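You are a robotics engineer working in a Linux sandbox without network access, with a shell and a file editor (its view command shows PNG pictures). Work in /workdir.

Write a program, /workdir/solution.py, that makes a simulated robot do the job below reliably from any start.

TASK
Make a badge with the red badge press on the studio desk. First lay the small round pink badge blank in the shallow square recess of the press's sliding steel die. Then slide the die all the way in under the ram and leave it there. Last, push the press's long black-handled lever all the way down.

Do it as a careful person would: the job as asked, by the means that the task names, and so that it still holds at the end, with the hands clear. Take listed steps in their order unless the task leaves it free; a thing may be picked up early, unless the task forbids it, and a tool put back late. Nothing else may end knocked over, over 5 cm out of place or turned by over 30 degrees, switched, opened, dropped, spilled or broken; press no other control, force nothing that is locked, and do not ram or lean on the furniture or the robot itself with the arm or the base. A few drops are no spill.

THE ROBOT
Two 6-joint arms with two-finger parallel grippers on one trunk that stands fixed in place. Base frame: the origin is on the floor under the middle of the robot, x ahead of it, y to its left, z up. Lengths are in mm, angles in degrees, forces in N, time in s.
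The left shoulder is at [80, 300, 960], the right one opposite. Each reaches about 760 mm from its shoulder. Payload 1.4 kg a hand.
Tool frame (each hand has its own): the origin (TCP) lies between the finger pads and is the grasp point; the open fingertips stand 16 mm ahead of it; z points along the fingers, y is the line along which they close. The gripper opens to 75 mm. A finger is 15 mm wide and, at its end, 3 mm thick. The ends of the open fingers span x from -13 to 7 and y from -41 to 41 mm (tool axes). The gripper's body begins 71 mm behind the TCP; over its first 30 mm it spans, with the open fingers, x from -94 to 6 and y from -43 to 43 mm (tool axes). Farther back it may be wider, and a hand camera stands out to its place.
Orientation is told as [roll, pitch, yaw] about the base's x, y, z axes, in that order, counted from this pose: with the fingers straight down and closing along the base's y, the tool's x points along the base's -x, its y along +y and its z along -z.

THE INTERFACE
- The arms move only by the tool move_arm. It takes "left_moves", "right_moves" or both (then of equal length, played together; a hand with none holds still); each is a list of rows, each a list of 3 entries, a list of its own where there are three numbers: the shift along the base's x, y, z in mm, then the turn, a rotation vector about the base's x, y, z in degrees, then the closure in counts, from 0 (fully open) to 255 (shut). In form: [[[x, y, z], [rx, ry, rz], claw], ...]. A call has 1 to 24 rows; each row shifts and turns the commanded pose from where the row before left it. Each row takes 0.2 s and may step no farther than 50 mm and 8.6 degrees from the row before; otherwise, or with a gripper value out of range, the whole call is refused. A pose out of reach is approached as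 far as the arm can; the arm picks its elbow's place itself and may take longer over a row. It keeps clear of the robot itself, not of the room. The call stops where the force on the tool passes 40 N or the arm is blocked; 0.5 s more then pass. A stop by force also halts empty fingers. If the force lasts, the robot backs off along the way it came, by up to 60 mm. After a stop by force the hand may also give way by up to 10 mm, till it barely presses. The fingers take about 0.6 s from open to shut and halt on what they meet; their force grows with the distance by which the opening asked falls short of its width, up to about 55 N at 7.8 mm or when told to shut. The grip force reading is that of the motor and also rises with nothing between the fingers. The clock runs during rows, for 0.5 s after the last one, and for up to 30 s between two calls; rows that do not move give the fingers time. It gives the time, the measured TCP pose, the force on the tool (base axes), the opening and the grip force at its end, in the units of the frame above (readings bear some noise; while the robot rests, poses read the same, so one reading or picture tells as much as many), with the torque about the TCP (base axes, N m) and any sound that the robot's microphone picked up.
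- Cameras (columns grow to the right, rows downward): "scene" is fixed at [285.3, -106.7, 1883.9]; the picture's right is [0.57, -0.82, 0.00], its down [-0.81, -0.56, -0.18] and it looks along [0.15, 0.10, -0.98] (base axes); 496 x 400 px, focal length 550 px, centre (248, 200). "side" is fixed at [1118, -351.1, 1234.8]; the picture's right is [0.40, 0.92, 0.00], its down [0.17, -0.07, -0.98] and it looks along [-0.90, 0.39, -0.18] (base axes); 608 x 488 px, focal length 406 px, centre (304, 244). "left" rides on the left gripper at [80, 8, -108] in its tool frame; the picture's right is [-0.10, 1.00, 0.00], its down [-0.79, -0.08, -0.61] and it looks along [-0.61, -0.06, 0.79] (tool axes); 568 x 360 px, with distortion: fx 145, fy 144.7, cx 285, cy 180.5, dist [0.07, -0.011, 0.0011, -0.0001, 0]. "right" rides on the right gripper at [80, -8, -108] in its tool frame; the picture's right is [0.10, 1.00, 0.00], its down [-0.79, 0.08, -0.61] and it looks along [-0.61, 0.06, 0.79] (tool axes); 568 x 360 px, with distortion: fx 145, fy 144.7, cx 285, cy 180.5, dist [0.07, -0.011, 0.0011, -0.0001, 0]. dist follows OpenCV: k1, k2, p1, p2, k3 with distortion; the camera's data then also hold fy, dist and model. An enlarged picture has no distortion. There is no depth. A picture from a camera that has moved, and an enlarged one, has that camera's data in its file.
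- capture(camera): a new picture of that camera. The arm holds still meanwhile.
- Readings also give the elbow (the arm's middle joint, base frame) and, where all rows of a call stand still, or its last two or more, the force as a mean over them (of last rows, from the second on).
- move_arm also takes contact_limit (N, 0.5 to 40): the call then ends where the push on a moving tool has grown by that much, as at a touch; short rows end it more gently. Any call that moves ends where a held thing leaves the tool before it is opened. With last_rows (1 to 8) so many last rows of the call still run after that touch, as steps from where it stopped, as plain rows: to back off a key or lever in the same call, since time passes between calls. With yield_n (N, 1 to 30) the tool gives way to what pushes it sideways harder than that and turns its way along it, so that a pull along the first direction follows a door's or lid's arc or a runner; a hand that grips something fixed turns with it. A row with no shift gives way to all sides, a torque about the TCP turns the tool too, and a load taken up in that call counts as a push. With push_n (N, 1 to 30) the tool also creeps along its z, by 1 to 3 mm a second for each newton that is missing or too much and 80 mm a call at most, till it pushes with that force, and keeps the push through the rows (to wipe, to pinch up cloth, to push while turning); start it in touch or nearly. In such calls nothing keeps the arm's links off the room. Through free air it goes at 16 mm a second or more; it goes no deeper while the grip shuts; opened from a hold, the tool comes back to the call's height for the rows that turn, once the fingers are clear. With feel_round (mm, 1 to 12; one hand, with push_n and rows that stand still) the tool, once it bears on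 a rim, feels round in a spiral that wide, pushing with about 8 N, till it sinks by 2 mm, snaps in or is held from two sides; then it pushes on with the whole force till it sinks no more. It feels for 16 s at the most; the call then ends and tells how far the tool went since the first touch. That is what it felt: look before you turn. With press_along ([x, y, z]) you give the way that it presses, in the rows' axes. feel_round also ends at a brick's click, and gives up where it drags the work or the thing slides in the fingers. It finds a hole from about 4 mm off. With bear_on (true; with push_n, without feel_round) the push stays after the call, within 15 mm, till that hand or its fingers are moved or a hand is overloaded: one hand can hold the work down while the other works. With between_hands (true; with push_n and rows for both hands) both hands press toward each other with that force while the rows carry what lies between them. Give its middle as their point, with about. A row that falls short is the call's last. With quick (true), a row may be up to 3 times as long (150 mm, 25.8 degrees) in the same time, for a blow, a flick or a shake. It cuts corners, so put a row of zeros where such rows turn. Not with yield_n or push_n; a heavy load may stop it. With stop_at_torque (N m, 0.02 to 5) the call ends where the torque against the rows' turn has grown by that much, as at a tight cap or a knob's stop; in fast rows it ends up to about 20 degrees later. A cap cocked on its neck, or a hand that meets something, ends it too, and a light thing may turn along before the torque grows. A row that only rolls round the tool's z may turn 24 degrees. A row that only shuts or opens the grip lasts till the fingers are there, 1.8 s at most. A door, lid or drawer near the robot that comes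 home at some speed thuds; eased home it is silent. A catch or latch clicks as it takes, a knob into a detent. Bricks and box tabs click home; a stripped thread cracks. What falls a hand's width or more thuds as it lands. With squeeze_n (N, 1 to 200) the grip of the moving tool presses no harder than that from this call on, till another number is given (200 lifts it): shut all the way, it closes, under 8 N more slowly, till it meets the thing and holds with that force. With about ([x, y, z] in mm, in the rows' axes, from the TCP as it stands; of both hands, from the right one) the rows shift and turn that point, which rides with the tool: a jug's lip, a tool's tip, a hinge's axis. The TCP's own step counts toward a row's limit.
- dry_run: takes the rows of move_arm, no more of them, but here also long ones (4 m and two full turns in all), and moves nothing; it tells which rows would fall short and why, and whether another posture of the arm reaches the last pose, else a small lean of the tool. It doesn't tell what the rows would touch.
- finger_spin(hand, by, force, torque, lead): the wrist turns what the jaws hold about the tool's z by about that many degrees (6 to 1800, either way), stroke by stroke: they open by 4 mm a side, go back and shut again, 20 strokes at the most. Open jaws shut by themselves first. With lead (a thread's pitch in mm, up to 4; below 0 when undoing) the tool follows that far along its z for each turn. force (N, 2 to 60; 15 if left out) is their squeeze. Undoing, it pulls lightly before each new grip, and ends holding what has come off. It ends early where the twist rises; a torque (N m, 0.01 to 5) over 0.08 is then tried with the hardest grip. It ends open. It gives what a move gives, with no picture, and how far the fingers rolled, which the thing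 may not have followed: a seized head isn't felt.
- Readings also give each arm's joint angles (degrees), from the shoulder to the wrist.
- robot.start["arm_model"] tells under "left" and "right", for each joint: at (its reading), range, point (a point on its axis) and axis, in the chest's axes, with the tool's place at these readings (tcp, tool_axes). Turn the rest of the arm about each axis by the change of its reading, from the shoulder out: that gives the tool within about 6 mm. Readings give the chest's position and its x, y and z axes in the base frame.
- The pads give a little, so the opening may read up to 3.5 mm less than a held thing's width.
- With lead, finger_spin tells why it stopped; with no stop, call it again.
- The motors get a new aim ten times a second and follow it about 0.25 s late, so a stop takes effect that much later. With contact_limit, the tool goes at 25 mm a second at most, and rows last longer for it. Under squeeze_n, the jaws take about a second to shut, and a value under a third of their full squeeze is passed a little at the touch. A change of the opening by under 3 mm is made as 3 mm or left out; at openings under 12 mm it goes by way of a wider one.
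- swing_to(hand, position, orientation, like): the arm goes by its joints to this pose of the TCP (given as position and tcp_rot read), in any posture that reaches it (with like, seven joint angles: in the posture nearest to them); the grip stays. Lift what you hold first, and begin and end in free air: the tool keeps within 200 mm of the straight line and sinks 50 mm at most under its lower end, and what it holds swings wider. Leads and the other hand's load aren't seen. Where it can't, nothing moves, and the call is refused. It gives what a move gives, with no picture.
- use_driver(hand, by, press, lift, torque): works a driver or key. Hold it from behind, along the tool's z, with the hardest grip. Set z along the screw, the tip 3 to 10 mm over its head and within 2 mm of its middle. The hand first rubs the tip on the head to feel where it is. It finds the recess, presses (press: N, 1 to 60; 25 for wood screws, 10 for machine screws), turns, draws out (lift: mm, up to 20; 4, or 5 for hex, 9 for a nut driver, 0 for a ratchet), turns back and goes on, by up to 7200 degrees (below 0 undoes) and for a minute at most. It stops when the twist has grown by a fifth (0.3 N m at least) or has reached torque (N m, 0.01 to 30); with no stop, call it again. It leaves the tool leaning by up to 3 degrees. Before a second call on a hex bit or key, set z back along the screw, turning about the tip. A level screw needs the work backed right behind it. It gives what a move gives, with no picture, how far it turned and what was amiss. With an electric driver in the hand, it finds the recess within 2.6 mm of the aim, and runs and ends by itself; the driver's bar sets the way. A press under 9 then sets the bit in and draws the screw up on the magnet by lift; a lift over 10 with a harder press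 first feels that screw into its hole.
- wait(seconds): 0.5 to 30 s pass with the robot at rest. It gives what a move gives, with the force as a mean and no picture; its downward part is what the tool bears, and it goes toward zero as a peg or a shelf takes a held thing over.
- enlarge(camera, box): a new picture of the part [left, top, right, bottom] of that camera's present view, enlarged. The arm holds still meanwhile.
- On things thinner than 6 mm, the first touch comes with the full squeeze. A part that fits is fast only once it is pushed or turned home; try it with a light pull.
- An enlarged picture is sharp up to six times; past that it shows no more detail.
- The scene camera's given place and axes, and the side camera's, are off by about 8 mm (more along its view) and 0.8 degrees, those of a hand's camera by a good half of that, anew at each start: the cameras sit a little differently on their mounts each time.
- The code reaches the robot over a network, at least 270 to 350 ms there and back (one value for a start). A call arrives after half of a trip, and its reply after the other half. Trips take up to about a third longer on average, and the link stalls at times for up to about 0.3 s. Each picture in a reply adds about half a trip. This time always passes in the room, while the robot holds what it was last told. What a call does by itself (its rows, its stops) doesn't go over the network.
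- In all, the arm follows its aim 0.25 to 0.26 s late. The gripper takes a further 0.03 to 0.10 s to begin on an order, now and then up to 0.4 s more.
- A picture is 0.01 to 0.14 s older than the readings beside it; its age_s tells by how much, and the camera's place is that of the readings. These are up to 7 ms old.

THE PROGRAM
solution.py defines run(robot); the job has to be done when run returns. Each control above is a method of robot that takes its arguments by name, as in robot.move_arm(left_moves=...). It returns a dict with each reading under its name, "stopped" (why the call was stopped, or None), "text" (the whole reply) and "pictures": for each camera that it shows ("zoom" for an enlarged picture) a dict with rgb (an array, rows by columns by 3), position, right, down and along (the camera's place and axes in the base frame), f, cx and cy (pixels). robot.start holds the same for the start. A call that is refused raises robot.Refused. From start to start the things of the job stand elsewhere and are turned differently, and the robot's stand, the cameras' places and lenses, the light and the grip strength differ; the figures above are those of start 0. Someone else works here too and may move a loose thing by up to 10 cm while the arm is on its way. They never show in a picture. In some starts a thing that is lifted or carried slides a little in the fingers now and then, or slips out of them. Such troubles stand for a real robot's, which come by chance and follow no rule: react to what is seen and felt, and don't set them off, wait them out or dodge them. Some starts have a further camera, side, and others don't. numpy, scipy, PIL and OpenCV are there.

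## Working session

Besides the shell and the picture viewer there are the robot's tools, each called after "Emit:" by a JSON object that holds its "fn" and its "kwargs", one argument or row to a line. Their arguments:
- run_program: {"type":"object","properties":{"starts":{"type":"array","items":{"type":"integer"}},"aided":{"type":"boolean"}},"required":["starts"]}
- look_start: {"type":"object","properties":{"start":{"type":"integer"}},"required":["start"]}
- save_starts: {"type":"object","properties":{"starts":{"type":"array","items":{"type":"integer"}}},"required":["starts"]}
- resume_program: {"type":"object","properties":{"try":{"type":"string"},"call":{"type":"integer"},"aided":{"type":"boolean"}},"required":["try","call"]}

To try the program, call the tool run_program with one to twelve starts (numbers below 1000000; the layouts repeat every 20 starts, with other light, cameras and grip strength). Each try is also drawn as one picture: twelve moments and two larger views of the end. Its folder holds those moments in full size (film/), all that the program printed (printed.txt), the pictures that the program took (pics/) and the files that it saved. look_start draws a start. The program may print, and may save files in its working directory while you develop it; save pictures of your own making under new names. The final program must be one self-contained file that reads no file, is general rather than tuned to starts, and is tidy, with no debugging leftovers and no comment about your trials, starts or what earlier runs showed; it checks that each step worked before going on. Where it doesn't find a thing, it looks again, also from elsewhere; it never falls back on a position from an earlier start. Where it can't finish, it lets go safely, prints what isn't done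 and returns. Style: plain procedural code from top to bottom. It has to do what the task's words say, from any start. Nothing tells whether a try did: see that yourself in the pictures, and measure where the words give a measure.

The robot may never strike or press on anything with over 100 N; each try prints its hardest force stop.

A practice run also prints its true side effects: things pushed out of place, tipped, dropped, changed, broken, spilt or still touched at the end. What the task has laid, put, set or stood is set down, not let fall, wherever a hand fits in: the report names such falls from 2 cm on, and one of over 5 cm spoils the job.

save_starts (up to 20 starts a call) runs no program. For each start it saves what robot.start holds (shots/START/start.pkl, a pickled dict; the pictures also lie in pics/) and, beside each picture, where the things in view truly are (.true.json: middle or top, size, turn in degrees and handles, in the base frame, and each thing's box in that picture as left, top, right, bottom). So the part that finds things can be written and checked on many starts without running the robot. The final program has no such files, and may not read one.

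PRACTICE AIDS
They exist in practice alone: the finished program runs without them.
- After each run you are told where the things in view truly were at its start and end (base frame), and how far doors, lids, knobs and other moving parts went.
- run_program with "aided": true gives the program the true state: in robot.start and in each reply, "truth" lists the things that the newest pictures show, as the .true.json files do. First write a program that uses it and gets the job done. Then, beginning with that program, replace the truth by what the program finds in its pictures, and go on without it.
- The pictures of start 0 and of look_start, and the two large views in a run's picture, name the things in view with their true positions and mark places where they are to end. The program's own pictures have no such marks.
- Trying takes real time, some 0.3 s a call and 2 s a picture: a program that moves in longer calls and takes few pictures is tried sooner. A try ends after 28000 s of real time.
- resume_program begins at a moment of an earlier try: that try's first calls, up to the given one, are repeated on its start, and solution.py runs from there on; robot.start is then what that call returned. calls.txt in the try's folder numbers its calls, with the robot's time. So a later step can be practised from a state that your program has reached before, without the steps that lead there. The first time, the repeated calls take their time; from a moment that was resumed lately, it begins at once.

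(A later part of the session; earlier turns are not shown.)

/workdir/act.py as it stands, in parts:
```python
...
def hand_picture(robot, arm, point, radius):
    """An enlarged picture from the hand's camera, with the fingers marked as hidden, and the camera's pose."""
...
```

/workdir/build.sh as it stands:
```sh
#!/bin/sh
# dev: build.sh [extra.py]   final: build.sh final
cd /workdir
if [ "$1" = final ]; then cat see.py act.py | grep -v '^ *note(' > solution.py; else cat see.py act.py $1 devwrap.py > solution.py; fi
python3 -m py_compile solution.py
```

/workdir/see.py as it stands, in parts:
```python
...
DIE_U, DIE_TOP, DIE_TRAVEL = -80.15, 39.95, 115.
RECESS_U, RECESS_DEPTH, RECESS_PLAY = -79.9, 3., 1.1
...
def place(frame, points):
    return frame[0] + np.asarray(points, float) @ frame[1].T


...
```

Emit:
{"fn": "run_program", "kwargs": {
  "starts": [1012,1013,1014,1015,1016,1017,1018,1019,1002,1001]
}}

```text
start 1012: the program ran to its end; ended at 175 s after 107 calls; force stops 0; side effects: none; picture: runs/062_start1012/film.png
truly, at the start (base frame, mm): badge blank middle [562.0, 6.0, 747.0], turned -161.0 degrees; badge press die cup top [467.0, -113.0, 782.0], turned -135.0 degrees; badge press die middle [463.0, -110.0, 774.0], slid to 0.0 (shut 0.0, open 115.0); badge press lever middle [522.0, -169.0, 1084.0], turned to -0.0 degrees (shut 0.0, open 55.0); badge press ram middle [548.0, -194.0, 845.0], slid to 0.0 (shut 0.0, open 29.0); badge press middle [523.0, -170.0, 840.0], turned -135.0 degrees; plectrum middle [319.0, -162.0, 746.0], turned -135.0 degrees; near monitor speaker middle [764.0, 244.0, 960.0], turned -14.0 degrees; speaker wedge middle [757.0, 218.0, 781.0], turned -14.0 degrees; keyboard pitch wheel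 middle [716.0, -91.0, 804.0], turned to -0.0 degrees (shut -40.0, open 40.0); keyboard modulation wheel middle [731.0, -106.0, 804.0], turned to -0.0 degrees (shut -40.0, open 40.0); c two key middle [748.0, -129.0, 798.0], slid to -0.0 (shut 0.0, open 9.0); d two key middle [761.0, -152.0, 798.0], slid to -0.0 (shut 0.0, open 9.0); space bar middle [732.0, -509.0, 764.0], slid to -0.0 (shut 0.0, open 2.0); e two key middle [784.0, -164.0, 798.0], slid to -0.0 (shut 0.0, open 9.0); f two key middle [798.0, -178.0, 798.0], slid to -0.0 (shut 0.0, open 9.0)
truly, at the end (base frame, mm): badge blank middle [-22592.0, -58796.0, -99998.0], turned 164.0 degrees; badge press die cup top [548.0, -194.0, 782.0], turned -135.0 degrees; badge press die middle [545.0, -191.0, 774.0], slid to 115.0 (shut 0.0, open 115.0); badge press lever middle [522.0, -169.0, 1084.0], turned to -0.0 degrees (shut 0.0, open 55.0); badge press ram middle [548.0, -194.0, 845.0], slid to 0.0 (shut 0.0, open 29.0); plectrum middle [319.0, -162.0, 746.0], turned -135.0 degrees; badge press middle [523.0, -170.0, 840.0], turned -135.0 degrees; keyboard pitch wheel middle [716.0, -91.0, 804.0], turned to -0.0 degrees (shut -40.0, open 40.0); keyboard modulation wheel middle [731.0, -106.0, 804.0], turned to -0.0 degrees (shut -40.0, open 40.0); c two key middle [748.0, -129.0, 798.0], slid to -0.0 (shut 0.0, open 9.0); d two key middle [761.0, -152.0, 798.0], slid to -0.0 (shut 0.0, open 9.0); c sharp two key middle [780.0, -116.0, 804.0], slid to -0.0 (shut 0.0, open 9.0); near monitor speaker middle [764.0, 244.0, 960.0], turned -14.0 degrees
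truly, parts that move: badge press die slides from 0 (shut) to 115 (open) mm: 0 at the start, 0 to 115 on the way, 115 at the end; badge press lever turns from 0 (shut) to 55 (open) degrees: -0 at the start, -0 to 51.3 on the way, -0 at the end; badge press ram slides from 0 (shut) to 29 (open) mm: 0 at the start, 0 to 27 on the way, 0 at the end; keyboard pitch wheel turns from -40 (shut) to 40 (open) degrees: -0 at the start, -0 to -0 on the way, -0 at the end; keyboard modulation wheel turns from -40 (shut) to 40 (open) degrees: -0 at the start, -0 to -0 on the way, -0 at the end; c two key slides from 0 (shut) to 9 (open) mm: -0 at the start, -0 to -0 on the way, -0 at the end; d two key slides from 0 (shut) to 9 (open) mm: -0 at the start, -0 to -0 on the way, -0 at the end; space bar slides from 0 (shut) to 2 (open) mm: -0 at the start, -0 to -0 on the way, -0 at the end
Done: the blank lies in the recess, the die is in and the lever has been all the way down.

start 1013: the program ran to its end; ended at 295 s after 183 calls; force stops 0; side effects: none; picture: runs/062_start1013/film.png
truly, at the start (base frame, mm): badge blank middle [573.0, 112.0, 747.0], turned -20.0 degrees; badge press die cup top [502.0, -78.0, 782.0], turned -135.0 degrees; badge press die middle [499.0, -75.0, 774.0], slid to 0.0 (shut 0.0, open 115.0); badge press lever middle [558.0, -133.0, 1084.0], turned to -0.0 degrees (shut 0.0, open 55.0); plectrum middle [354.0, -126.0, 746.0], turned -135.0 degrees; badge press ram middle [583.0, -159.0, 845.0], slid to 0.0 (shut 0.0, open 29.0); badge press middle [559.0, -134.0, 840.0], turned -135.0 degrees; near monitor speaker middle [799.0, 279.0, 960.0], turned -14.0 degrees; speaker wedge middle [793.0, 254.0, 781.0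], turned -14.0 degrees; keyboard pitch wheel middle [752.0, -56.0, 804.0], turned to -0.0 degrees (shut -40.0, open 40.0); keyboard modulation wheel middle [767.0, -71.0, 804.0], turned to -0.0 degrees (shut -40.0, open 40.0); c two key middle [784.0, -93.0, 798.0], slid to -0.0 (shut 0.0, open 9.0); d two key middle [796.0, -116.0, 798.0], slid to -0.0 (shut 0.0, open 9.0)
truly, at the end (base frame, mm): badge blank middle [-22557.0, -58761.0, -99998.0], turned -112.0 degrees; badge press die cup top [583.0, -159.0, 782.0], turned -135.0 degrees; badge press die middle [580.0, -156.0, 774.0], slid to 115.0 (shut 0.0, open 115.0); badge press lever middle [558.0, -133.0, 1084.0], turned to -0.0 degrees (shut 0.0, open 55.0); badge press ram middle [583.0, -159.0, 845.0], slid to 0.0 (shut 0.0, open 29.0); plectrum middle [354.0, -126.0, 746.0], turned -135.0 degrees; badge press middle [559.0, -134.0, 840.0], turned -135.0 degrees; keyboard pitch wheel middle [752.0, -56.0, 804.0], turned to -0.0 degrees (shut -40.0, open 40.0); keyboard modulation wheel middle [767.0, -71.0, 804.0], turned to -0.0 degrees (shut -40.0, open 40.0); c two key middle [784.0, -93.0, 798.0], slid to -0.0 (shut 0.0, open 9.0); d two key middle [796.0, -116.0, 798.0], slid to -0.0 (shut 0.0, open 9.0); c sharp two key middle [815.0, -81.0, 804.0], slid to -0.0 (shut 0.0, open 9.0); near monitor speaker middle [799.0, 279.0, 960.0], turned -14.0 degrees
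truly, parts that move: badge press die slides from 0 (shut) to 115 (open) mm: 0 at the start, 0 to 115 on the way, 115 at the end; badge press lever turns from 0 (shut) to 55 (open) degrees: -0 at the start, -0 to 51.3 on the way, -0 at the end; badge press ram slides from 0 (shut) to 29 (open) mm: 0 at the start, 0 to 27 on the way, 0 at the end; keyboard pitch wheel turns from -40 (shut) to 40 (open) degrees: -0 at the start, -0 to -0 on the way, -0 at the end; keyboard modulation wheel turns from -40 (shut) to 40 (open) degrees: -0 at the start, -0 to -0 on the way, -0 at the end; c two key slides from 0 (shut) to 9 (open) mm: -0 at the start, -0 to -0 on the way, -0 at the end; d two key slides from 0 (shut) to 9 (open) mm: -0 at the start, -0 to -0 on the way, -0 at the end; c sharp two key slides from 0 (shut) to 9 (open) mm: -0 at the start, -0 to -0 on the way, -0 at the end
Done: the blank lies in the recess, the die is in and the lever has been all the way down.

start 1014: the program ran to its end; ended at 172 s after 96 calls; force stops 0; side effects: none; picture: runs/062_start1014/film.png
truly, at the start (base frame, mm): badge blank middle [438.0, 146.0, 747.0], turned 114.0 degrees; badge press die cup top [467.0, -42.0, 782.0], turned -135.0 degrees; badge press die middle [463.0, -39.0, 774.0], slid to 0.0 (shut 0.0, open 115.0); badge press lever middle [522.0, -98.0, 1084.0], turned to -0.0 degrees (shut 0.0, open 55.0); badge press ram middle [548.0, -124.0, 845.0], slid to 0.0 (shut 0.0, open 29.0); badge press middle [523.0, -99.0, 840.0], turned -135.0 degrees; plectrum middle [319.0, -91.0, 746.0], turned -135.0 degrees; near monitor speaker middle [764.0, 315.0, 960.0], turned -14.0 degrees; speaker wedge middle [757.0, 289.0, 781.0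], turned -14.0 degrees; space bar middle [732.0, -439.0, 764.0], slid to -0.0 (shut 0.0, open 2.0); keyboard pitch wheel middle [716.0, -21.0, 804.0], turned to -0.0 degrees (shut -40.0, open 40.0); d two key middle [761.0, -81.0, 798.0], slid to -0.0 (shut 0.0, open 9.0); keyboard modulation wheel middle [731.0, -35.0, 804.0], turned to -0.0 degrees (shut -40.0, open 40.0); c two key middle [748.0, -58.0, 798.0], slid to -0.0 (shut 0.0, open 9.0); e two key middle [784.0, -93.0, 798.0], slid to -0.0 (shut 0.0, open 9.0)
truly, at the end (base frame, mm): badge blank middle [-22592.0, -58725.0, -99998.0], turned 71.0 degrees; badge press die cup top [548.0, -124.0, 782.0], turned -135.0 degrees; badge press die middle [545.0, -120.0, 774.0], slid to 115.0 (shut 0.0, open 115.0); badge press lever middle [522.0, -98.0, 1084.0], turned to -0.0 degrees (shut 0.0, open 55.0); badge press ram middle [548.0, -124.0, 845.0], slid to 0.0 (shut 0.0, open 29.0); plectrum middle [319.0, -91.0, 746.0], turned -135.0 degrees; badge press middle [523.0, -99.0, 840.0], turned -135.0 degrees; keyboard pitch wheel middle [716.0, -21.0, 804.0], turned to -0.0 degrees (shut -40.0, open 40.0); keyboard modulation wheel middle [731.0, -35.0, 804.0], turned to -0.0 degrees (shut -40.0, open 40.0); c two key middle [748.0, -58.0, 798.0], slid to -0.0 (shut 0.0, open 9.0); d two key middle [761.0, -81.0, 798.0], slid to -0.0 (shut 0.0, open 9.0); near monitor speaker middle [764.0, 315.0, 960.0], turned -14.0 degrees; c sharp two key middle [780.0, -46.0, 804.0], slid to -0.0 (shut 0.0, open 9.0)
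truly, parts that move: badge press die slides from 0 (shut) to 115 (open) mm: 0 at the start, 0 to 115 on the way, 115 at the end; badge press lever turns from 0 (shut) to 55 (open) degrees: -0 at the start, -0 to 51.3 on the way, -0 at the end; badge press ram slides from 0 (shut) to 29 (open) mm: 0 at the start, 0 to 27 on the way, 0 at the end; space bar slides from 0 (shut) to 2 (open) mm: -0 at the start, -0 to -0 on the way, -0 at the end; keyboard pitch wheel turns from -40 (shut) to 40 (open) degrees: -0 at the start, -0 to -0 on the way, -0 at the end; d two key slides from 0 (shut) to 9 (open) mm: -0 at the start, -0 to -0 on the way, -0 at the end; keyboard modulation wheel turns from -40 (shut) to 40 (open) degrees: -0 at the start, -0 to -0 on the way, -0 at the end; c two key slides from 0 (shut) to 9 (open) mm: -0 at the start, -0 to -0 on the way, -0 at the end
Done: the blank lies in the recess, the die is in and the lever has been all the way down.

start 1015: the program ran to its end; ended at 201 s after 123 calls; force stops 0; side effects: none; picture: runs/062_start1015/film.png
truly, at the start (base frame, mm): badge blank middle [623.0, 152.0, 747.0], turned -138.0 degrees; badge press die cup top [573.0, -78.0, 782.0], turned -135.0 degrees; badge press die middle [570.0, -75.0, 774.0], slid to 0.0 (shut 0.0, open 115.0); badge press lever middle [628.0, -133.0, 1084.0], turned to -0.0 degrees (shut 0.0, open 55.0); plectrum middle [425.0, -126.0, 746.0], turned -135.0 degrees; badge press ram middle [654.0, -159.0, 845.0], slid to 0.0 (shut 0.0, open 29.0); badge press middle [629.0, -134.0, 840.0], turned -135.0 degrees
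truly, at the end (base frame, mm): badge blank middle [-22486.0, -58761.0, -99998.0], turned 171.0 degrees; badge press die cup top [654.0, -159.0, 782.0], turned -135.0 degrees; badge press die middle [651.0, -156.0, 774.0], slid to 115.0 (shut 0.0, open 115.0); badge press lever middle [629.0, -133.0, 1084.0], turned to -0.0 degrees (shut 0.0, open 55.0); badge press ram middle [654.0, -159.0, 845.0], slid to 0.0 (shut 0.0, open 29.0); plectrum middle [425.0, -126.0, 746.0], turned -135.0 degrees; badge press middle [629.0, -134.0, 840.0], turned -135.0 degrees; keyboard pitch wheel middle [822.0, -56.0, 804.0], turned to -0.0 degrees (shut -40.0, open 40.0); keyboard modulation wheel middle [837.0, -71.0, 804.0], turned to -0.0 degrees (shut -40.0, open 40.0); c two key middle [855.0, -93.0, 798.0], slid to -0.0 (shut 0.0, open 9.0); d two key middle [867.0, -116.0, 798.0], slid to -0.0 (shut 0.0, open 9.0); c sharp two key middle [886.0, -81.0, 804.0], slid to -0.0 (shut 0.0, open 9.0); near monitor speaker middle [870.0, 279.0, 960.0], turned -14.0 degrees; d sharp two key middle [902.0, -98.0, 804.0], slid to -0.0 (shut 0.0, open 9.0); e two key middle [890.0, -129.0, 798.0], slid to -0.0 (shut 0.0, open 9.0)
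truly, parts that move: badge press die slides from 0 (shut) to 115 (open) mm: 0 at the start, 0 to 115 on the way, 115 at the end; badge press lever turns from 0 (shut) to 55 (open) degrees: -0 at the start, -0 to 51.3 on the way, -0 at the end; badge press ram slides from 0 (shut) to 29 (open) mm: 0 at the start, 0 to 27 on the way, 0 at the end; keyboard pitch wheel turns from -40 (shut) to 40 (open) degrees: -0 at the start, -0 to -0 on the way, -0 at the end; keyboard modulation wheel turns from -40 (shut) to 40 (open) degrees: -0 at the start, -0 to -0 on the way, -0 at the end; c two key slides from 0 (shut) to 9 (open) mm: -0 at the start, -0 to -0 on the way, -0 at the end; d two key slides from 0 (shut) to 9 (open) mm: -0 at the start, -0 to -0 on the way, -0 at the end; c sharp two key slides from 0 (shut) to 9 (open) mm: -0 at the start, -0 to -0 on the way, -0 at the end
Done: the blank lies in the recess, the die is in and the lever has been all the way down.

start 1016: the program ran to its end; ended at 173 s after 104 calls; force stops 0; side effects: none; picture: runs/062_start1016/film.png
truly, at the start (base frame, mm): badge blank middle [545.0, 176.0, 747.0], turned 4.0 degrees; badge press die cup top [502.0, -78.0, 782.0], turned -135.0 degrees; badge press die middle [499.0, -75.0, 774.0], slid to 0.0 (shut 0.0, open 115.0); badge press lever middle [558.0, -133.0, 1084.0], turned to -0.0 degrees (shut 0.0, open 55.0); plectrum middle [354.0, -126.0, 746.0], turned -135.0 degrees; badge press ram middle [583.0, -159.0, 845.0], slid to 0.0 (shut 0.0, open 29.0); badge press middle [559.0, -134.0, 840.0], turned -135.0 degrees; near monitor speaker middle [799.0, 279.0, 960.0], turned -14.0 degrees; speaker wedge middle [793.0, 254.0,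 781.0], turned -14.0 degrees; space bar middle [768.0, -474.0, 764.0], slid to -0.0 (shut 0.0, open 2.0); keyboard pitch wheel middle [752.0, -56.0, 804.0], turned to -0.0 degrees (shut -40.0, open 40.0); keyboard modulation wheel middle [767.0, -71.0, 804.0], turned to -0.0 degrees (shut -40.0, open 40.0); c two key middle [784.0, -93.0, 798.0], slid to -0.0 (shut 0.0, open 9.0); d two key middle [796.0, -116.0, 798.0], slid to -0.0 (shut 0.0, open 9.0)
truly, at the end (base frame, mm): badge blank middle [-22557.0, -58761.0, -99998.0], turned -50.0 degrees; badge press die cup top [583.0, -159.0, 782.0], turned -135.0 degrees; badge press die middle [580.0, -156.0, 774.0], slid to 115.0 (shut 0.0, open 115.0); badge press lever middle [558.0, -133.0, 1084.0], turned to -0.0 degrees (shut 0.0, open 55.0); badge press ram middle [583.0, -159.0, 845.0], slid to 0.0 (shut 0.0, open 29.0); plectrum middle [354.0, -126.0, 746.0], turned -135.0 degrees; badge press middle [559.0, -134.0, 840.0], turned -135.0 degrees; keyboard pitch wheel middle [752.0, -56.0, 804.0], turned to -0.0 degrees (shut -40.0, open 40.0); keyboard modulation wheel middle [767.0, -71.0, 804.0], turned to -0.0 degrees (shut -40.0, open 40.0); c two key middle [784.0, -93.0, 798.0], slid to -0.0 (shut 0.0, open 9.0); d two key middle [796.0, -116.0, 798.0], slid to -0.0 (shut 0.0, open 9.0); c sharp two key middle [815.0, -81.0, 804.0], slid to -0.0 (shut 0.0, open 9.0); near monitor speaker middle [799.0, 279.0, 960.0], turned -14.0 degrees
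truly, parts that move: badge press die slides from 0 (shut) to 115 (open) mm: 0 at the start, 0 to 115 on the way, 115 at the end; badge press lever turns from 0 (shut) to 55 (open) degrees: -0 at the start, -0 to 51.3 on the way, -0 at the end; badge press ram slides from 0 (shut) to 29 (open) mm: 0 at the start, 0 to 27 on the way, 0 at the end; space bar slides from 0 (shut) to 2 (open) mm: -0 at the start, -0 to -0 on the way, -0 at the end; keyboard pitch wheel turns from -40 (shut) to 40 (open) degrees: -0 at the start, -0 to -0 on the way, -0 at the end; keyboard modulation wheel turns from -40 (shut) to 40 (open) degrees: -0 at the start, -0 to -0 on the way, -0 at the end; c two key slides from 0 (shut) to 9 (open) mm: -0 at the start, -0 to -0 on the way, -0 at the end; d two key slides from 0 (shut) to 9 (open) mm: -0 at the start, -0 to -0 on the way, -0 at the end
Done: the blank lies in the recess, the die is in and the lever has been all the way down.

start 1017: the program ran to its end; ended at 269 s after 172 calls; force stops 0; side effects: none; picture: runs/062_start1017/film.png
truly, at the start (base frame, mm): badge blank middle [605.0, 119.0, 747.0], turned -177.0 degrees; badge press die cup top [573.0, -78.0, 782.0], turned -135.0 degrees; badge press die middle [570.0, -75.0, 774.0], slid to 0.0 (shut 0.0, open 115.0); badge press lever middle [628.0, -133.0, 1084.0], turned to -0.0 degrees (shut 0.0, open 55.0); plectrum middle [425.0, -126.0, 746.0], turned -135.0 degrees; badge press ram middle [654.0, -159.0, 845.0], slid to 0.0 (shut 0.0, open 29.0); badge press middle [629.0, -134.0, 840.0], turned -135.0 degrees
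truly, at the end (base frame, mm): badge blank middle [-22486.0, -58761.0, -99998.0], turned 136.0 degrees; badge press die cup top [654.0, -159.0, 782.0], turned -135.0 degrees; badge press die middle [651.0, -156.0, 774.0], slid to 115.0 (shut 0.0, open 115.0); badge press lever middle [629.0, -133.0, 1084.0], turned to -0.0 degrees (shut 0.0, open 55.0); badge press ram middle [654.0, -159.0, 845.0], slid to 0.0 (shut 0.0, open 29.0); plectrum middle [425.0, -126.0, 746.0], turned -135.0 degrees; badge press middle [629.0, -134.0, 840.0], turned -135.0 degrees; keyboard pitch wheel middle [822.0, -56.0, 804.0], turned to -0.0 degrees (shut -40.0, open 40.0); keyboard modulation wheel middle [837.0, -71.0, 804.0], turned to -0.0 degrees (shut -40.0, open 40.0); c two key middle [855.0, -93.0, 798.0], slid to -0.0 (shut 0.0, open 9.0); d two key middle [867.0, -116.0, 798.0], slid to -0.0 (shut 0.0, open 9.0); c sharp two key middle [886.0, -81.0, 804.0], slid to -0.0 (shut 0.0, open 9.0); near monitor speaker middle [870.0, 279.0, 960.0], turned -14.0 degrees; d sharp two key middle [902.0, -98.0, 804.0], slid to -0.0 (shut 0.0, open 9.0); e two key middle [890.0, -129.0, 798.0], slid to -0.0 (shut 0.0, open 9.0)
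truly, parts that move: badge press die slides from 0 (shut) to 115 (open) mm: 0 at the start, 0 to 115 on the way, 115 at the end; badge press lever turns from 0 (shut) to 55 (open) degrees: -0 at the start, -0 to 51.3 on the way, -0 at the end; badge press ram slides from 0 (shut) to 29 (open) mm: 0 at the start, 0 to 27 on the way, 0 at the end; keyboard pitch wheel turns from -40 (shut) to 40 (open) degrees: -0 at the start, -0 to -0 on the way, -0 at the end; keyboard modulation wheel turns from -40 (shut) to 40 (open) degrees: -0 at the start, -0 to -0 on the way, -0 at the end; c two key slides from 0 (shut) to 9 (open) mm: -0 at the start, -0 to -0 on the way, -0 at the end; d two key slides from 0 (shut) to 9 (open) mm: -0 at the start, -0 to -0 on the way, -0 at the end; c sharp two key slides from 0 (shut) to 9 (open) mm: -0 at the start, -0 to -0 on the way, -0 at the end
Done: the blank lies in the recess, the die is in and the lever has been all the way down.

start 1018: the program ran to its end; ended at 184 s after 115 calls; force stops 0; side effects: none; picture: runs/062_start1018/film.png
truly, at the start (base frame, mm): badge blank middle [591.0, 123.0, 747.0], turned -124.0 degrees; badge press die cup top [573.0, -78.0, 782.0], turned -135.0 degrees; badge press die middle [570.0, -75.0, 774.0], slid to 0.0 (shut 0.0, open 115.0); badge press lever middle [628.0, -133.0, 1084.0], turned to -0.0 degrees (shut 0.0, open 55.0); plectrum middle [425.0, -126.0, 746.0], turned -135.0 degrees; badge press ram middle [654.0, -159.0, 845.0], slid to 0.0 (shut 0.0, open 29.0); badge press middle [629.0, -134.0, 840.0], turned -135.0 degrees
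truly, at the end (base frame, mm): badge blank middle [-22486.0, -58761.0, -99998.0], turned -170.0 degrees; badge press die cup top [654.0, -159.0, 782.0], turned -135.0 degrees; badge press die middle [651.0, -156.0, 774.0], slid to 115.0 (shut 0.0, open 115.0); badge press lever middle [629.0, -133.0, 1084.0], turned to -0.0 degrees (shut 0.0, open 55.0); badge press ram middle [654.0, -159.0, 845.0], slid to 0.0 (shut 0.0, open 29.0); plectrum middle [425.0, -126.0, 746.0], turned -135.0 degrees; badge press middle [629.0, -134.0, 840.0], turned -135.0 degrees; keyboard pitch wheel middle [822.0, -56.0, 804.0], turned to -0.0 degrees (shut -40.0, open 40.0); keyboard modulation wheel middle [837.0, -71.0, 804.0], turned to -0.0 degrees (shut -40.0, open 40.0); c two key middle [855.0, -93.0, 798.0], slid to -0.0 (shut 0.0, open 9.0); d two key middle [867.0, -116.0, 798.0], slid to -0.0 (shut 0.0, open 9.0); c sharp two key middle [886.0, -81.0, 804.0], slid to -0.0 (shut 0.0, open 9.0); near monitor speaker middle [870.0, 279.0, 960.0], turned -14.0 degrees; d sharp two key middle [902.0, -98.0, 804.0], slid to -0.0 (shut 0.0, open 9.0); e two key middle [890.0, -129.0, 798.0], slid to -0.0 (shut 0.0, open 9.0)
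truly, parts that move: badge press die slides from 0 (shut) to 115 (open) mm: 0 at the start, 0 to 115 on the way, 115 at the end; badge press lever turns from 0 (shut) to 55 (open) degrees: -0 at the start, -0 to 51.3 on the way, -0 at the end; badge press ram slides from 0 (shut) to 29 (open) mm: 0 at the start, 0 to 27 on the way, 0 at the end; keyboard pitch wheel turns from -40 (shut) to 40 (open) degrees: -0 at the start, -0 to -0 on the way, -0 at the end; keyboard modulation wheel turns from -40 (shut) to 40 (open) degrees: -0 at the start, -0 to -0 on the way, -0 at the end; c two key slides from 0 (shut) to 9 (open) mm: -0 at the start, -0 to -0 on the way, -0 at the end; d two key slides from 0 (shut) to 9 (open) mm: -0 at the start, -0 to -0 on the way, -0 at the end; c sharp two key slides from 0 (shut) to 9 (open) mm: -0 at the start, -0 to -0 on the way, -0 at the end
Done: the blank lies in the recess, the die is in and the lever has been all the way down.

start 1019: the program ran to its end; ended at 185 s after 110 calls; force stops 0; side effects: none; picture: runs/062_start1019/film.png
truly, at the start (base frame, mm): badge blank middle [491.0, 123.0, 747.0], turned 142.0 degrees; badge press die cup top [467.0, -42.0, 782.0], turned -135.0 degrees; badge press die middle [463.0, -39.0, 774.0], slid to 0.0 (shut 0.0, open 115.0); badge press lever middle [522.0, -98.0, 1084.0], turned to -0.0 degrees (shut 0.0, open 55.0); badge press ram middle [548.0, -124.0, 845.0], slid to 0.0 (shut 0.0, open 29.0); badge press middle [523.0, -99.0, 840.0], turned -135.0 degrees; plectrum middle [319.0, -91.0, 746.0], turned -135.0 degrees; near monitor speaker middle [764.0, 315.0, 960.0], turned -14.0 degrees; speaker wedge middle [757.0, 289.0, 781.0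], turned -14.0 degrees; space bar middle [732.0, -439.0, 764.0], slid to -0.0 (shut 0.0, open 2.0); d two key middle [761.0, -81.0, 798.0], slid to -0.0 (shut 0.0, open 9.0); keyboard modulation wheel middle [731.0, -35.0, 804.0], turned to -0.0 degrees (shut -40.0, open 40.0); c two key middle [748.0, -58.0, 798.0], slid to -0.0 (shut 0.0, open 9.0); e two key middle [784.0, -93.0, 798.0], slid to -0.0 (shut 0.0, open 9.0)
truly, at the end (base frame, mm): badge blank middle [-22592.0, -58725.0, -99998.0], turned 99.0 degrees; badge press die cup top [548.0, -124.0, 782.0], turned -135.0 degrees; badge press die middle [545.0, -120.0, 774.0], slid to 115.0 (shut 0.0, open 115.0); badge press lever middle [522.0, -98.0, 1084.0], turned to -0.0 degrees (shut 0.0, open 55.0); badge press ram middle [548.0, -124.0, 845.0], slid to 0.0 (shut 0.0, open 29.0); plectrum middle [319.0, -91.0, 746.0], turned -135.0 degrees; badge press middle [523.0, -99.0, 840.0], turned -135.0 degrees; keyboard pitch wheel middle [716.0, -21.0, 804.0], turned to -0.0 degrees (shut -40.0, open 40.0); keyboard modulation wheel middle [731.0, -35.0, 804.0], turned to -0.0 degrees (shut -40.0, open 40.0); c two key middle [748.0, -58.0, 798.0], slid to -0.0 (shut 0.0, open 9.0); d two key middle [761.0, -81.0, 798.0], slid to -0.0 (shut 0.0, open 9.0); near monitor speaker middle [764.0, 315.0, 960.0], turned -14.0 degrees; c sharp two key middle [780.0, -46.0, 804.0], slid to -0.0 (shut 0.0, open 9.0)
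truly, parts that move: badge press die slides from 0 (shut) to 115 (open) mm: 0 at the start, 0 to 115 on the way, 115 at the end; badge press lever turns from 0 (shut) to 55 (open) degrees: -0 at the start, -0 to 51.3 on the way, -0 at the end; badge press ram slides from 0 (shut) to 29 (open) mm: 0 at the start, 0 to 27 on the way, 0 at the end; space bar slides from 0 (shut) to 2 (open) mm: -0 at the start, -0 to -0 on the way, -0 at the end; d two key slides from 0 (shut) to 9 (open) mm: -0 at the start, -0 to -0 on the way, -0 at the end; keyboard modulation wheel turns from -40 (shut) to 40 (open) degrees: -0 at the start, -0 to -0 on the way, -0 at the end; c two key slides from 0 (shut) to 9 (open) mm: -0 at the start, -0 to -0 on the way, -0 at the end; e two key slides from 0 (shut) to 9 (open) mm: -0 at the start, -0 to -0 on the way, -0 at the end
Done: the blank lies in the recess, the die is in and the lever has been all the way down.

start 1002: the program ran to its end; ended at 167 s after 100 calls; force stops 0; side effects: none; picture: runs/062_start1002/film.png
truly, at the start (base frame, mm): badge blank middle [405.0, 434.0, 747.0], turned 153.0 degrees; badge press die cup top [360.0, 300.0, 782.0], turned -90.0 degrees; badge press die middle [355.0, 300.0, 774.0], slid to 0.0 (shut 0.0, open 115.0); badge press lever middle [439.0, 300.0, 1084.0], turned to -0.0 degrees (shut 0.0, open 55.0); plectrum middle [290.0, 161.0, 746.0], turned -90.0 degrees; badge press ram middle [475.0, 300.0, 845.0], slid to 0.0 (shut 0.0, open 29.0); badge press middle [440.0, 300.0, 840.0], turned -90.0 degrees; keyboard pitch wheel middle [521.0, 492.0, 804.0], turned to -0.0 degrees (shut -40.0, open 40.0); keyboard modulation wheel middle [542.0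, 492.0, 804.0], turned to -0.0 degrees (shut -40.0, open 40.0); c two key middle [570.0, 488.0, 798.0], slid to -0.0 (shut 0.0, open 9.0); d two key middle [595.0, 481.0, 798.0], slid to -0.0 (shut 0.0, open 9.0); c sharp two key middle [584.0, 519.0, 804.0], slid to -0.0 (shut 0.0, open 9.0); e two key middle [620.0, 488.0, 798.0], slid to -0.0 (shut 0.0, open 9.0); d sharp two key middle [607.0, 519.0, 804.0], slid to -0.0 (shut 0.0, open 9.0); f two key middle [641.0, 488.0, 798.0], slid to -0.0 (shut 0.0, open 9.0); g two key middle [666.0, 481.0, 798.0], slid to -0.0 (shut 0.0, open 9.0)
truly, at the end (base frame, mm): badge blank middle [25550.0, -57500.0, -99998.0], turned 109.0 degrees; badge press die cup top [475.0, 300.0, 782.0], turned -90.0 degrees; badge press die middle [470.0, 300.0, 774.0], slid to 115.0 (shut 0.0, open 115.0); badge press lever middle [439.0, 300.0, 1084.0], turned to -0.0 degrees (shut 0.0, open 55.0); badge press ram middle [475.0, 300.0, 845.0], slid to 0.0 (shut 0.0, open 29.0); plectrum middle [290.0, 161.0, 746.0], turned -90.0 degrees; badge press middle [440.0, 300.0, 840.0], turned -90.0 degrees; keyboard pitch wheel middle [521.0, 492.0, 804.0], turned to -0.0 degrees (shut -40.0, open 40.0); keyboard modulation wheel middle [542.0, 492.0, 804.0], turned to -0.0 degrees (shut -40.0, open 40.0); c two key middle [570.0, 488.0, 798.0], slid to -0.0 (shut 0.0, open 9.0); d two key middle [595.0, 481.0, 798.0], slid to -0.0 (shut 0.0, open 9.0); c sharp two key middle [584.0, 519.0, 804.0], slid to -0.0 (shut 0.0, open 9.0); near monitor speaker middle [317.0, 762.0, 960.0], turned 31.0 degrees
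truly, parts that move: badge press die slides from 0 (shut) to 115 (open) mm: 0 at the start, 0 to 115 on the way, 115 at the end; badge press lever turns from 0 (shut) to 55 (open) degrees: -0 at the start, -0 to 51.3 on the way, -0 at the end; badge press ram slides from 0 (shut) to 29 (open) mm: 0 at the start, 0 to 27 on the way, 0 at the end; keyboard pitch wheel turns from -40 (shut) to 40 (open) degrees: -0 at the start, -0 to -0 on the way, -0 at the end; keyboard modulation wheel turns from -40 (shut) to 40 (open) degrees: -0 at the start, -0 to -0 on the way, -0 at the end; c two key slides from 0 (shut) to 9 (open) mm: -0 at the start, -0 to -0 on the way, -0 at the end; d two key slides from 0 (shut) to 9 (open) mm: -0 at the start, -0 to -0 on the way, -0 at the end; c sharp two key slides from 0 (shut) to 9 (open) mm: -0 at the start, -0 to -0 on the way, -0 at the end
Done: the blank lies in the recess, the die is in and the lever has been all the way down.

start 1001: the program ran to its end; ended at 159 s after 93 calls; force stops 0; side effects: none; picture: runs/062_start1001/film.png
truly, at the start (base frame, mm): badge blank middle [431.0, 168.0, 747.0], turned 110.0 degrees; badge press die cup top [467.0, -42.0, 782.0], turned -135.0 degrees; badge press die middle [463.0, -39.0, 774.0], slid to 0.0 (shut 0.0, open 115.0); badge press lever middle [522.0, -98.0, 1084.0], turned to -0.0 degrees (shut 0.0, open 55.0); badge press ram middle [548.0, -124.0, 845.0], slid to 0.0 (shut 0.0, open 29.0); badge press middle [523.0, -99.0, 840.0], turned -135.0 degrees; plectrum middle [319.0, -91.0, 746.0], turned -135.0 degrees; near monitor speaker middle [764.0, 315.0, 960.0], turned -14.0 degrees; speaker wedge middle [757.0, 289.0, 781.0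], turned -14.0 degrees; keyboard pitch wheel middle [716.0, -21.0, 804.0], turned to -0.0 degrees (shut -40.0, open 40.0); d two key middle [761.0, -81.0, 798.0], slid to -0.0 (shut 0.0, open 9.0); keyboard modulation wheel middle [731.0, -35.0, 804.0], turned to -0.0 degrees (shut -40.0, open 40.0); c two key middle [748.0, -58.0, 798.0], slid to -0.0 (shut 0.0, open 9.0); e two key middle [784.0, -93.0, 798.0], slid to -0.0 (shut 0.0, open 9.0)
truly, at the end (base frame, mm): badge blank middle [-22592.0, -58725.0, -99998.0], turned 65.0 degrees; badge press die cup top [548.0, -124.0, 782.0], turned -135.0 degrees; badge press die middle [545.0, -120.0, 774.0], slid to 115.0 (shut 0.0, open 115.0); badge press lever middle [522.0, -98.0, 1084.0], turned to -0.0 degrees (shut 0.0, open 55.0); badge press ram middle [548.0, -124.0, 845.0], slid to 0.0 (shut 0.0, open 29.0); plectrum middle [319.0, -91.0, 746.0], turned -135.0 degrees; badge press middle [523.0, -99.0, 840.0], turned -135.0 degrees; keyboard pitch wheel middle [716.0, -21.0, 804.0], turned to -0.0 degrees (shut -40.0, open 40.0); keyboard modulation wheel middle [731.0, -35.0, 804.0], turned to -0.0 degrees (shut -40.0, open 40.0); c two key middle [748.0, -58.0, 798.0], slid to -0.0 (shut 0.0, open 9.0); d two key middle [761.0, -81.0, 798.0], slid to -0.0 (shut 0.0, open 9.0); c sharp two key middle [780.0, -46.0, 804.0], slid to -0.0 (shut 0.0, open 9.0); near monitor speaker middle [764.0, 315.0, 960.0], turned -14.0 degrees
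truly, parts that move: badge press die slides from 0 (shut) to 115 (open) mm: 0 at the start, 0 to 115 on the way, 115 at the end; badge press lever turns from 0 (shut) to 55 (open) degrees: -0 at the start, -0 to 51.3 on the way, -0 at the end; badge press ram slides from 0 (shut) to 29 (open) mm: 0 at the start, 0 to 27 on the way, 0 at the end; keyboard pitch wheel turns from -40 (shut) to 40 (open) degrees: -0 at the start, -0 to -0 on the way, -0 at the end; d two key slides from 0 (shut) to 9 (open) mm: -0 at the start, -0 to -0 on the way, -0 at the end; keyboard modulation wheel turns from -40 (shut) to 40 (open) degrees: -0 at the start, -0 to -0 on the way, -0 at the end; c two key slides from 0 (shut) to 9 (open) mm: -0 at the start, -0 to -0 on the way, -0 at the end; e two key slides from 0 (shut) to 9 (open) mm: -0 at the start, -0 to -0 on the way, -0 at the end
Done: the blank lies in the recess, the die is in and the lever has been all the way down.
```

```bash
cd /workdir && cp solution.py final_v1.py && cp act.py act_v10.py && cp see.py see_v10.py && head -30 runs/062_start1013/calls.txt | cut -c1-200; for d in runs/062_start*; do echo $d $(grep -ciE 'stopp|left the|thud|heard' $d/calls.txt) $(cat $d/printed.txt | cut -c1-40); done; ls runs/062_start1013 runs/062_start1013/film
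```

```text
1 0.2 s capture
2 5.9 s move_arm
3 6.2 s capture
4 6.7 s enlarge
5 10.9 s move_arm
6 11.2 s enlarge
7 14.5 s move_arm
8 15.9 s move_arm
9 17.3 s move_arm
10 17.6 s enlarge
11 19.2 s move_arm
12 19.5 s enlarge
13 22.1 s move_arm
14 23.7 s move_arm
15 25.3 s move_arm
16 25.6 s enlarge
17 27.4 s move_arm
18 27.7 s enlarge
19 29.5 s move_arm
20 30.8 s move_arm
21 32.3 s move_arm
22 33.5 s move_arm
23 35.1 s move_arm
24 35.4 s enlarge
25 37.0 s move_arm
26 37.3 s enlarge
27 38.9 s move_arm
28 39.9 s move_arm
29 40.9 s move_arm
30 42.4 s move_arm
runs/062_start1001 0 Done: the blank lies in the recess, the
runs/062_start1002 0 Done: the blank lies in the recess, the
runs/062_start1012 0 Done: the blank lies in the recess, the
runs/062_start1013 0 Done: the blank lies in the recess, the
runs/062_start1014 0 Done: the blank lies in the recess, the
runs/062_start1015 0 Done: the blank lies in the recess, the
runs/062_start1016 0 Done: the blank lies in the recess, the
runs/062_start1017 0 Done: the blank lies in the recess, the
runs/062_start1018 0 Done: the blank lies in the recess, the
runs/062_start1019 0 Done: the blank lies in the recess, the
runs/062_start1013:
calls.txt
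film
film.png
pics
printed.txt
solution.py

runs/062_start1013/film:
00_0s.png
01_6s.png
02_31s.png
03_49s.png
04_67s.png
05_96s.png
06_115s.png
07_147s.png
08_169s.png
09_199s.png
10_248s.png
11_295s.png
```

View /workdir/runs/062_start1013/film.png

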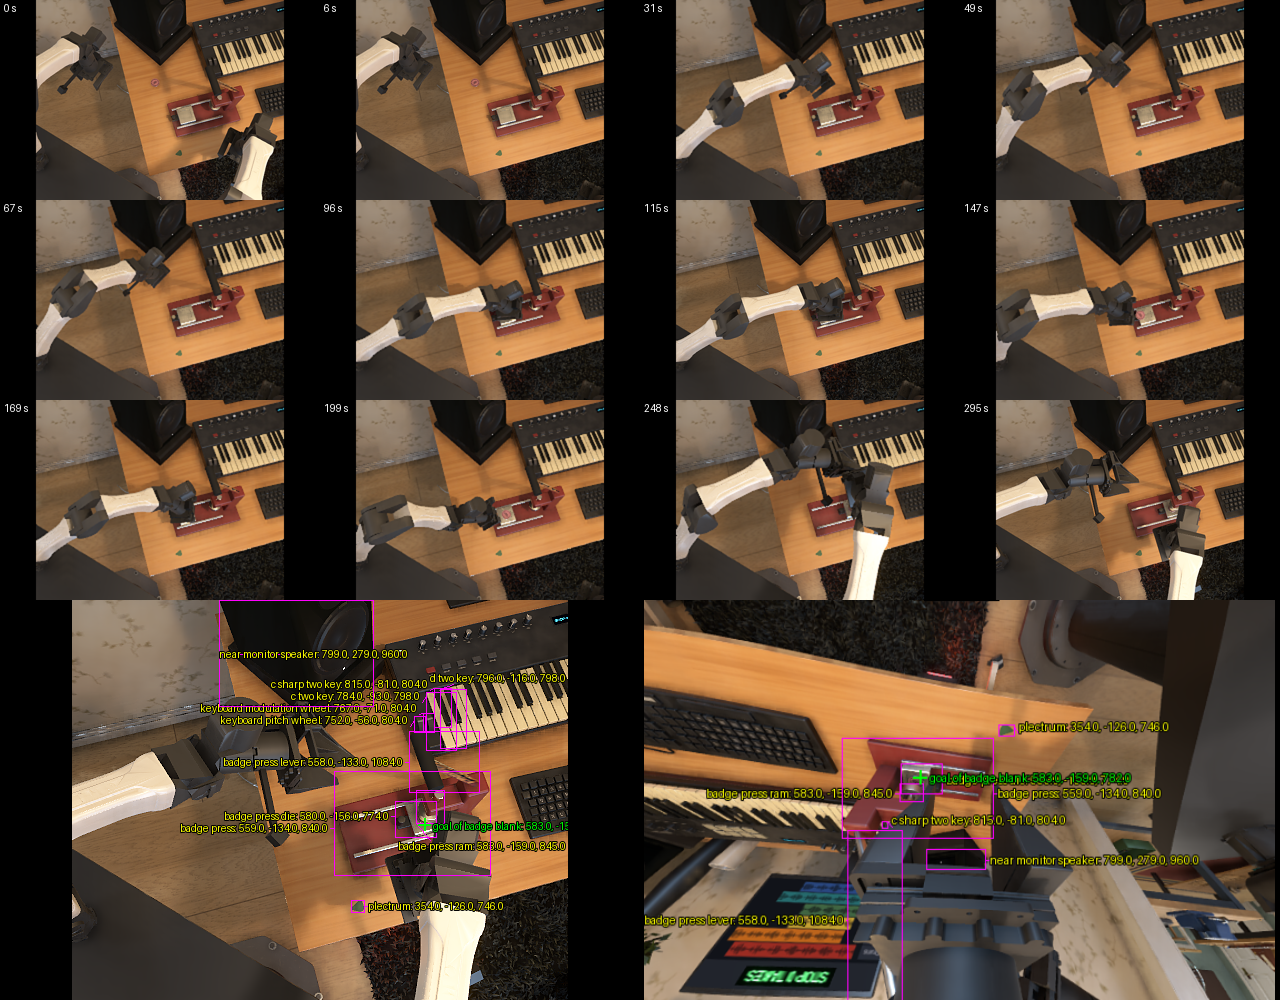

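```bash
cd /workdir && cat > x_look.py <<'E'


_push_lever = push_lever
def push_lever(robot, arm, press):
    pickle.dump((len(_LOG) - 1, arm, press), open('state.pkl', 'wb'))
    _push_lever(robot, arm, press)
    robot.wait(seconds=4)
    other = arm['other']
    picture, eye = hand_picture(robot, other, place(press['frame'], [RECESS_U + 115, 0, DIE_TOP]), 50)
    cv2.imwrite('my_end.png', picture['rgb'][..., ::-1])
E
./build.sh x_look.py
```

```text
(no output)
```

Emit:
{"fn": "run_program", "kwargs": {
  "starts": [1013,1017],
  "aided": true
}}

```text
start 1013: the program ran to its end; ended at 195 s after 123 calls; force stops 0; side effects: none; picture: runs/063_start1013/film.png
truly, at the start (base frame, mm): badge blank middle [573.0, 112.0, 747.0], turned -20.0 degrees; badge press die cup top [502.0, -78.0, 782.0], turned -135.0 degrees; badge press die middle [499.0, -75.0, 774.0], slid to 0.0 (shut 0.0, open 115.0); badge press lever middle [558.0, -133.0, 1084.0], turned to -0.0 degrees (shut 0.0, open 55.0); plectrum middle [354.0, -126.0, 746.0], turned -135.0 degrees; badge press ram middle [583.0, -159.0, 845.0], slid to 0.0 (shut 0.0, open 29.0); badge press middle [559.0, -134.0, 840.0], turned -135.0 degrees; near monitor speaker middle [799.0, 279.0, 960.0], turned -14.0 degrees; speaker wedge middle [793.0, 254.0, 781.0], turned -14.0 degrees; keyboard pitch wheel middle [752.0, -56.0, 804.0], turned to -0.0 degrees (shut -40.0, open 40.0); keyboard modulation wheel middle [767.0, -71.0, 804.0], turned to -0.0 degrees (shut -40.0, open 40.0); c two key middle [784.0, -93.0, 798.0], slid to -0.0 (shut 0.0, open 9.0); d two key middle [796.0, -116.0, 798.0], slid to -0.0 (shut 0.0, open 9.0)
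truly, at the end (base frame, mm): badge blank middle [-22557.0, -58761.0, -99998.0], turned -60.0 degrees; badge press die cup top [583.0, -159.0, 782.0], turned -135.0 degrees; badge press die middle [580.0, -156.0, 774.0], slid to 115.0 (shut 0.0, open 115.0); badge press lever middle [558.0, -133.0, 1084.0], turned to -0.0 degrees (shut 0.0, open 55.0); badge press ram middle [583.0, -159.0, 845.0], slid to 0.0 (shut 0.0, open 29.0); plectrum middle [354.0, -126.0, 746.0], turned -135.0 degrees; badge press middle [559.0, -134.0, 840.0], turned -135.0 degrees; keyboard pitch wheel middle [752.0, -56.0, 804.0], turned to -0.0 degrees (shut -40.0, open 40.0); keyboard modulation wheel middle [767.0, -71.0, 804.0], turned to -0.0 degrees (shut -40.0, open 40.0); c two key middle [784.0, -93.0, 798.0], slid to -0.0 (shut 0.0, open 9.0); d two key middle [796.0, -116.0, 798.0], slid to -0.0 (shut 0.0, open 9.0); c sharp two key middle [815.0, -81.0, 804.0], slid to -0.0 (shut 0.0, open 9.0); near monitor speaker middle [799.0, 279.0, 960.0], turned -14.0 degrees
truly, parts that move: badge press die slides from 0 (shut) to 115 (open) mm: 0 at the start, 0 to 115 on the way, 115 at the end; badge press lever turns from 0 (shut) to 55 (open) degrees: -0 at the start, -0 to 51.3 on the way, -0 at the end; badge press ram slides from 0 (shut) to 29 (open) mm: 0 at the start, 0 to 27 on the way, 0 at the end; keyboard pitch wheel turns from -40 (shut) to 40 (open) degrees: -0 at the start, -0 to -0 on the way, -0 at the end; keyboard modulation wheel turns from -40 (shut) to 40 (open) degrees: -0 at the start, -0 to -0 on the way, -0 at the end; c two key slides from 0 (shut) to 9 (open) mm: -0 at the start, -0 to -0 on the way, -0 at the end; d two key slides from 0 (shut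) to 9 (open) mm: -0 at the start, -0 to -0 on the way, -0 at the end; c sharp two key slides from 0 (shut) to 9 (open) mm: -0 at the start, -0 to -0 on the way, -0 at the end
Done: the blank lies in the recess, the die is in and the lever has been all the way down.

start 1017: the program ran to its end; ended at 203 s after 123 calls; force stops 0; side effects: none; picture: runs/063_start1017/film.png
truly, at the start (base frame, mm): badge blank middle [605.0, 119.0, 747.0], turned -177.0 degrees; badge press die cup top [573.0, -78.0, 782.0], turned -135.0 degrees; badge press die middle [570.0, -75.0, 774.0], slid to 0.0 (shut 0.0, open 115.0); badge press lever middle [628.0, -133.0, 1084.0], turned to -0.0 degrees (shut 0.0, open 55.0); plectrum middle [425.0, -126.0, 746.0], turned -135.0 degrees; badge press ram middle [654.0, -159.0, 845.0], slid to 0.0 (shut 0.0, open 29.0); badge press middle [629.0, -134.0, 840.0], turned -135.0 degrees
truly, at the end (base frame, mm): badge blank middle [-22486.0, -58761.0, -99998.0], turned 148.0 degrees; badge press die cup top [654.0, -159.0, 782.0], turned -135.0 degrees; badge press die middle [651.0, -156.0, 774.0], slid to 115.0 (shut 0.0, open 115.0); badge press lever middle [628.0, -133.0, 1084.0], turned to -0.0 degrees (shut 0.0, open 55.0); badge press ram middle [654.0, -159.0, 845.0], slid to 0.0 (shut 0.0, open 29.0); plectrum middle [425.0, -126.0, 746.0], turned -135.0 degrees; badge press middle [629.0, -134.0, 840.0], turned -135.0 degrees; keyboard pitch wheel middle [822.0, -56.0, 804.0], turned to -0.0 degrees (shut -40.0, open 40.0); keyboard modulation wheel middle [837.0, -71.0, 804.0], turned to -0.0 degrees (shut -40.0, open 40.0); c two key middle [855.0, -93.0, 798.0], slid to -0.0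 (shut 0.0, open 9.0); d two key middle [867.0, -116.0, 798.0], slid to -0.0 (shut 0.0, open 9.0); c sharp two key middle [886.0, -81.0, 804.0], slid to -0.0 (shut 0.0, open 9.0); near monitor speaker middle [870.0, 279.0, 960.0], turned -14.0 degrees; d sharp two key middle [902.0, -98.0, 804.0], slid to -0.0 (shut 0.0, open 9.0); e two key middle [890.0, -129.0, 798.0], slid to -0.0 (shut 0.0, open 9.0)
truly, parts that move: badge press die slides from 0 (shut) to 115 (open) mm: 0 at the start, 0 to 115 on the way, 115 at the end; badge press lever turns from 0 (shut) to 55 (open) degrees: -0 at the start, -0 to 51.3 on the way, -0 at the end; badge press ram slides from 0 (shut) to 29 (open) mm: 0 at the start, 0 to 27 on the way, 0 at the end; keyboard pitch wheel turns from -40 (shut) to 40 (open) degrees: -0 at the start, -0 to -0 on the way, -0 at the end; keyboard modulation wheel turns from -40 (shut) to 40 (open) degrees: -0 at the start, -0 to -0 on the way, -0 at the end; c two key slides from 0 (shut) to 9 (open) mm: -0 at the start, -0 to -0 on the way, -0 at the end; d two key slides from 0 (shut) to 9 (open) mm: -0 at the start, -0 to -0 on the way, -0 at the end; c sharp two key slides from 0 (shut) to 9 (open) mm: -0 at the start, -0 to -0 on the way, -0 at the end
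Done: the blank lies in the recess, the die is in and the lever has been all the way down.
```

```bash
cd /workdir && ./build.sh final && cmp solution.py final_v1.py && echo SAME && wc solution.py && ls runs | tail -15
```

```text
SAME
 1334  8978 68277 solution.py
061_start410
061_start411
061_start422
062_start1001
062_start1002
062_start1012
062_start1013
062_start1014
062_start1015
062_start1016
062_start1017
062_start1018
062_start1019
063_start1013
063_start1017
```

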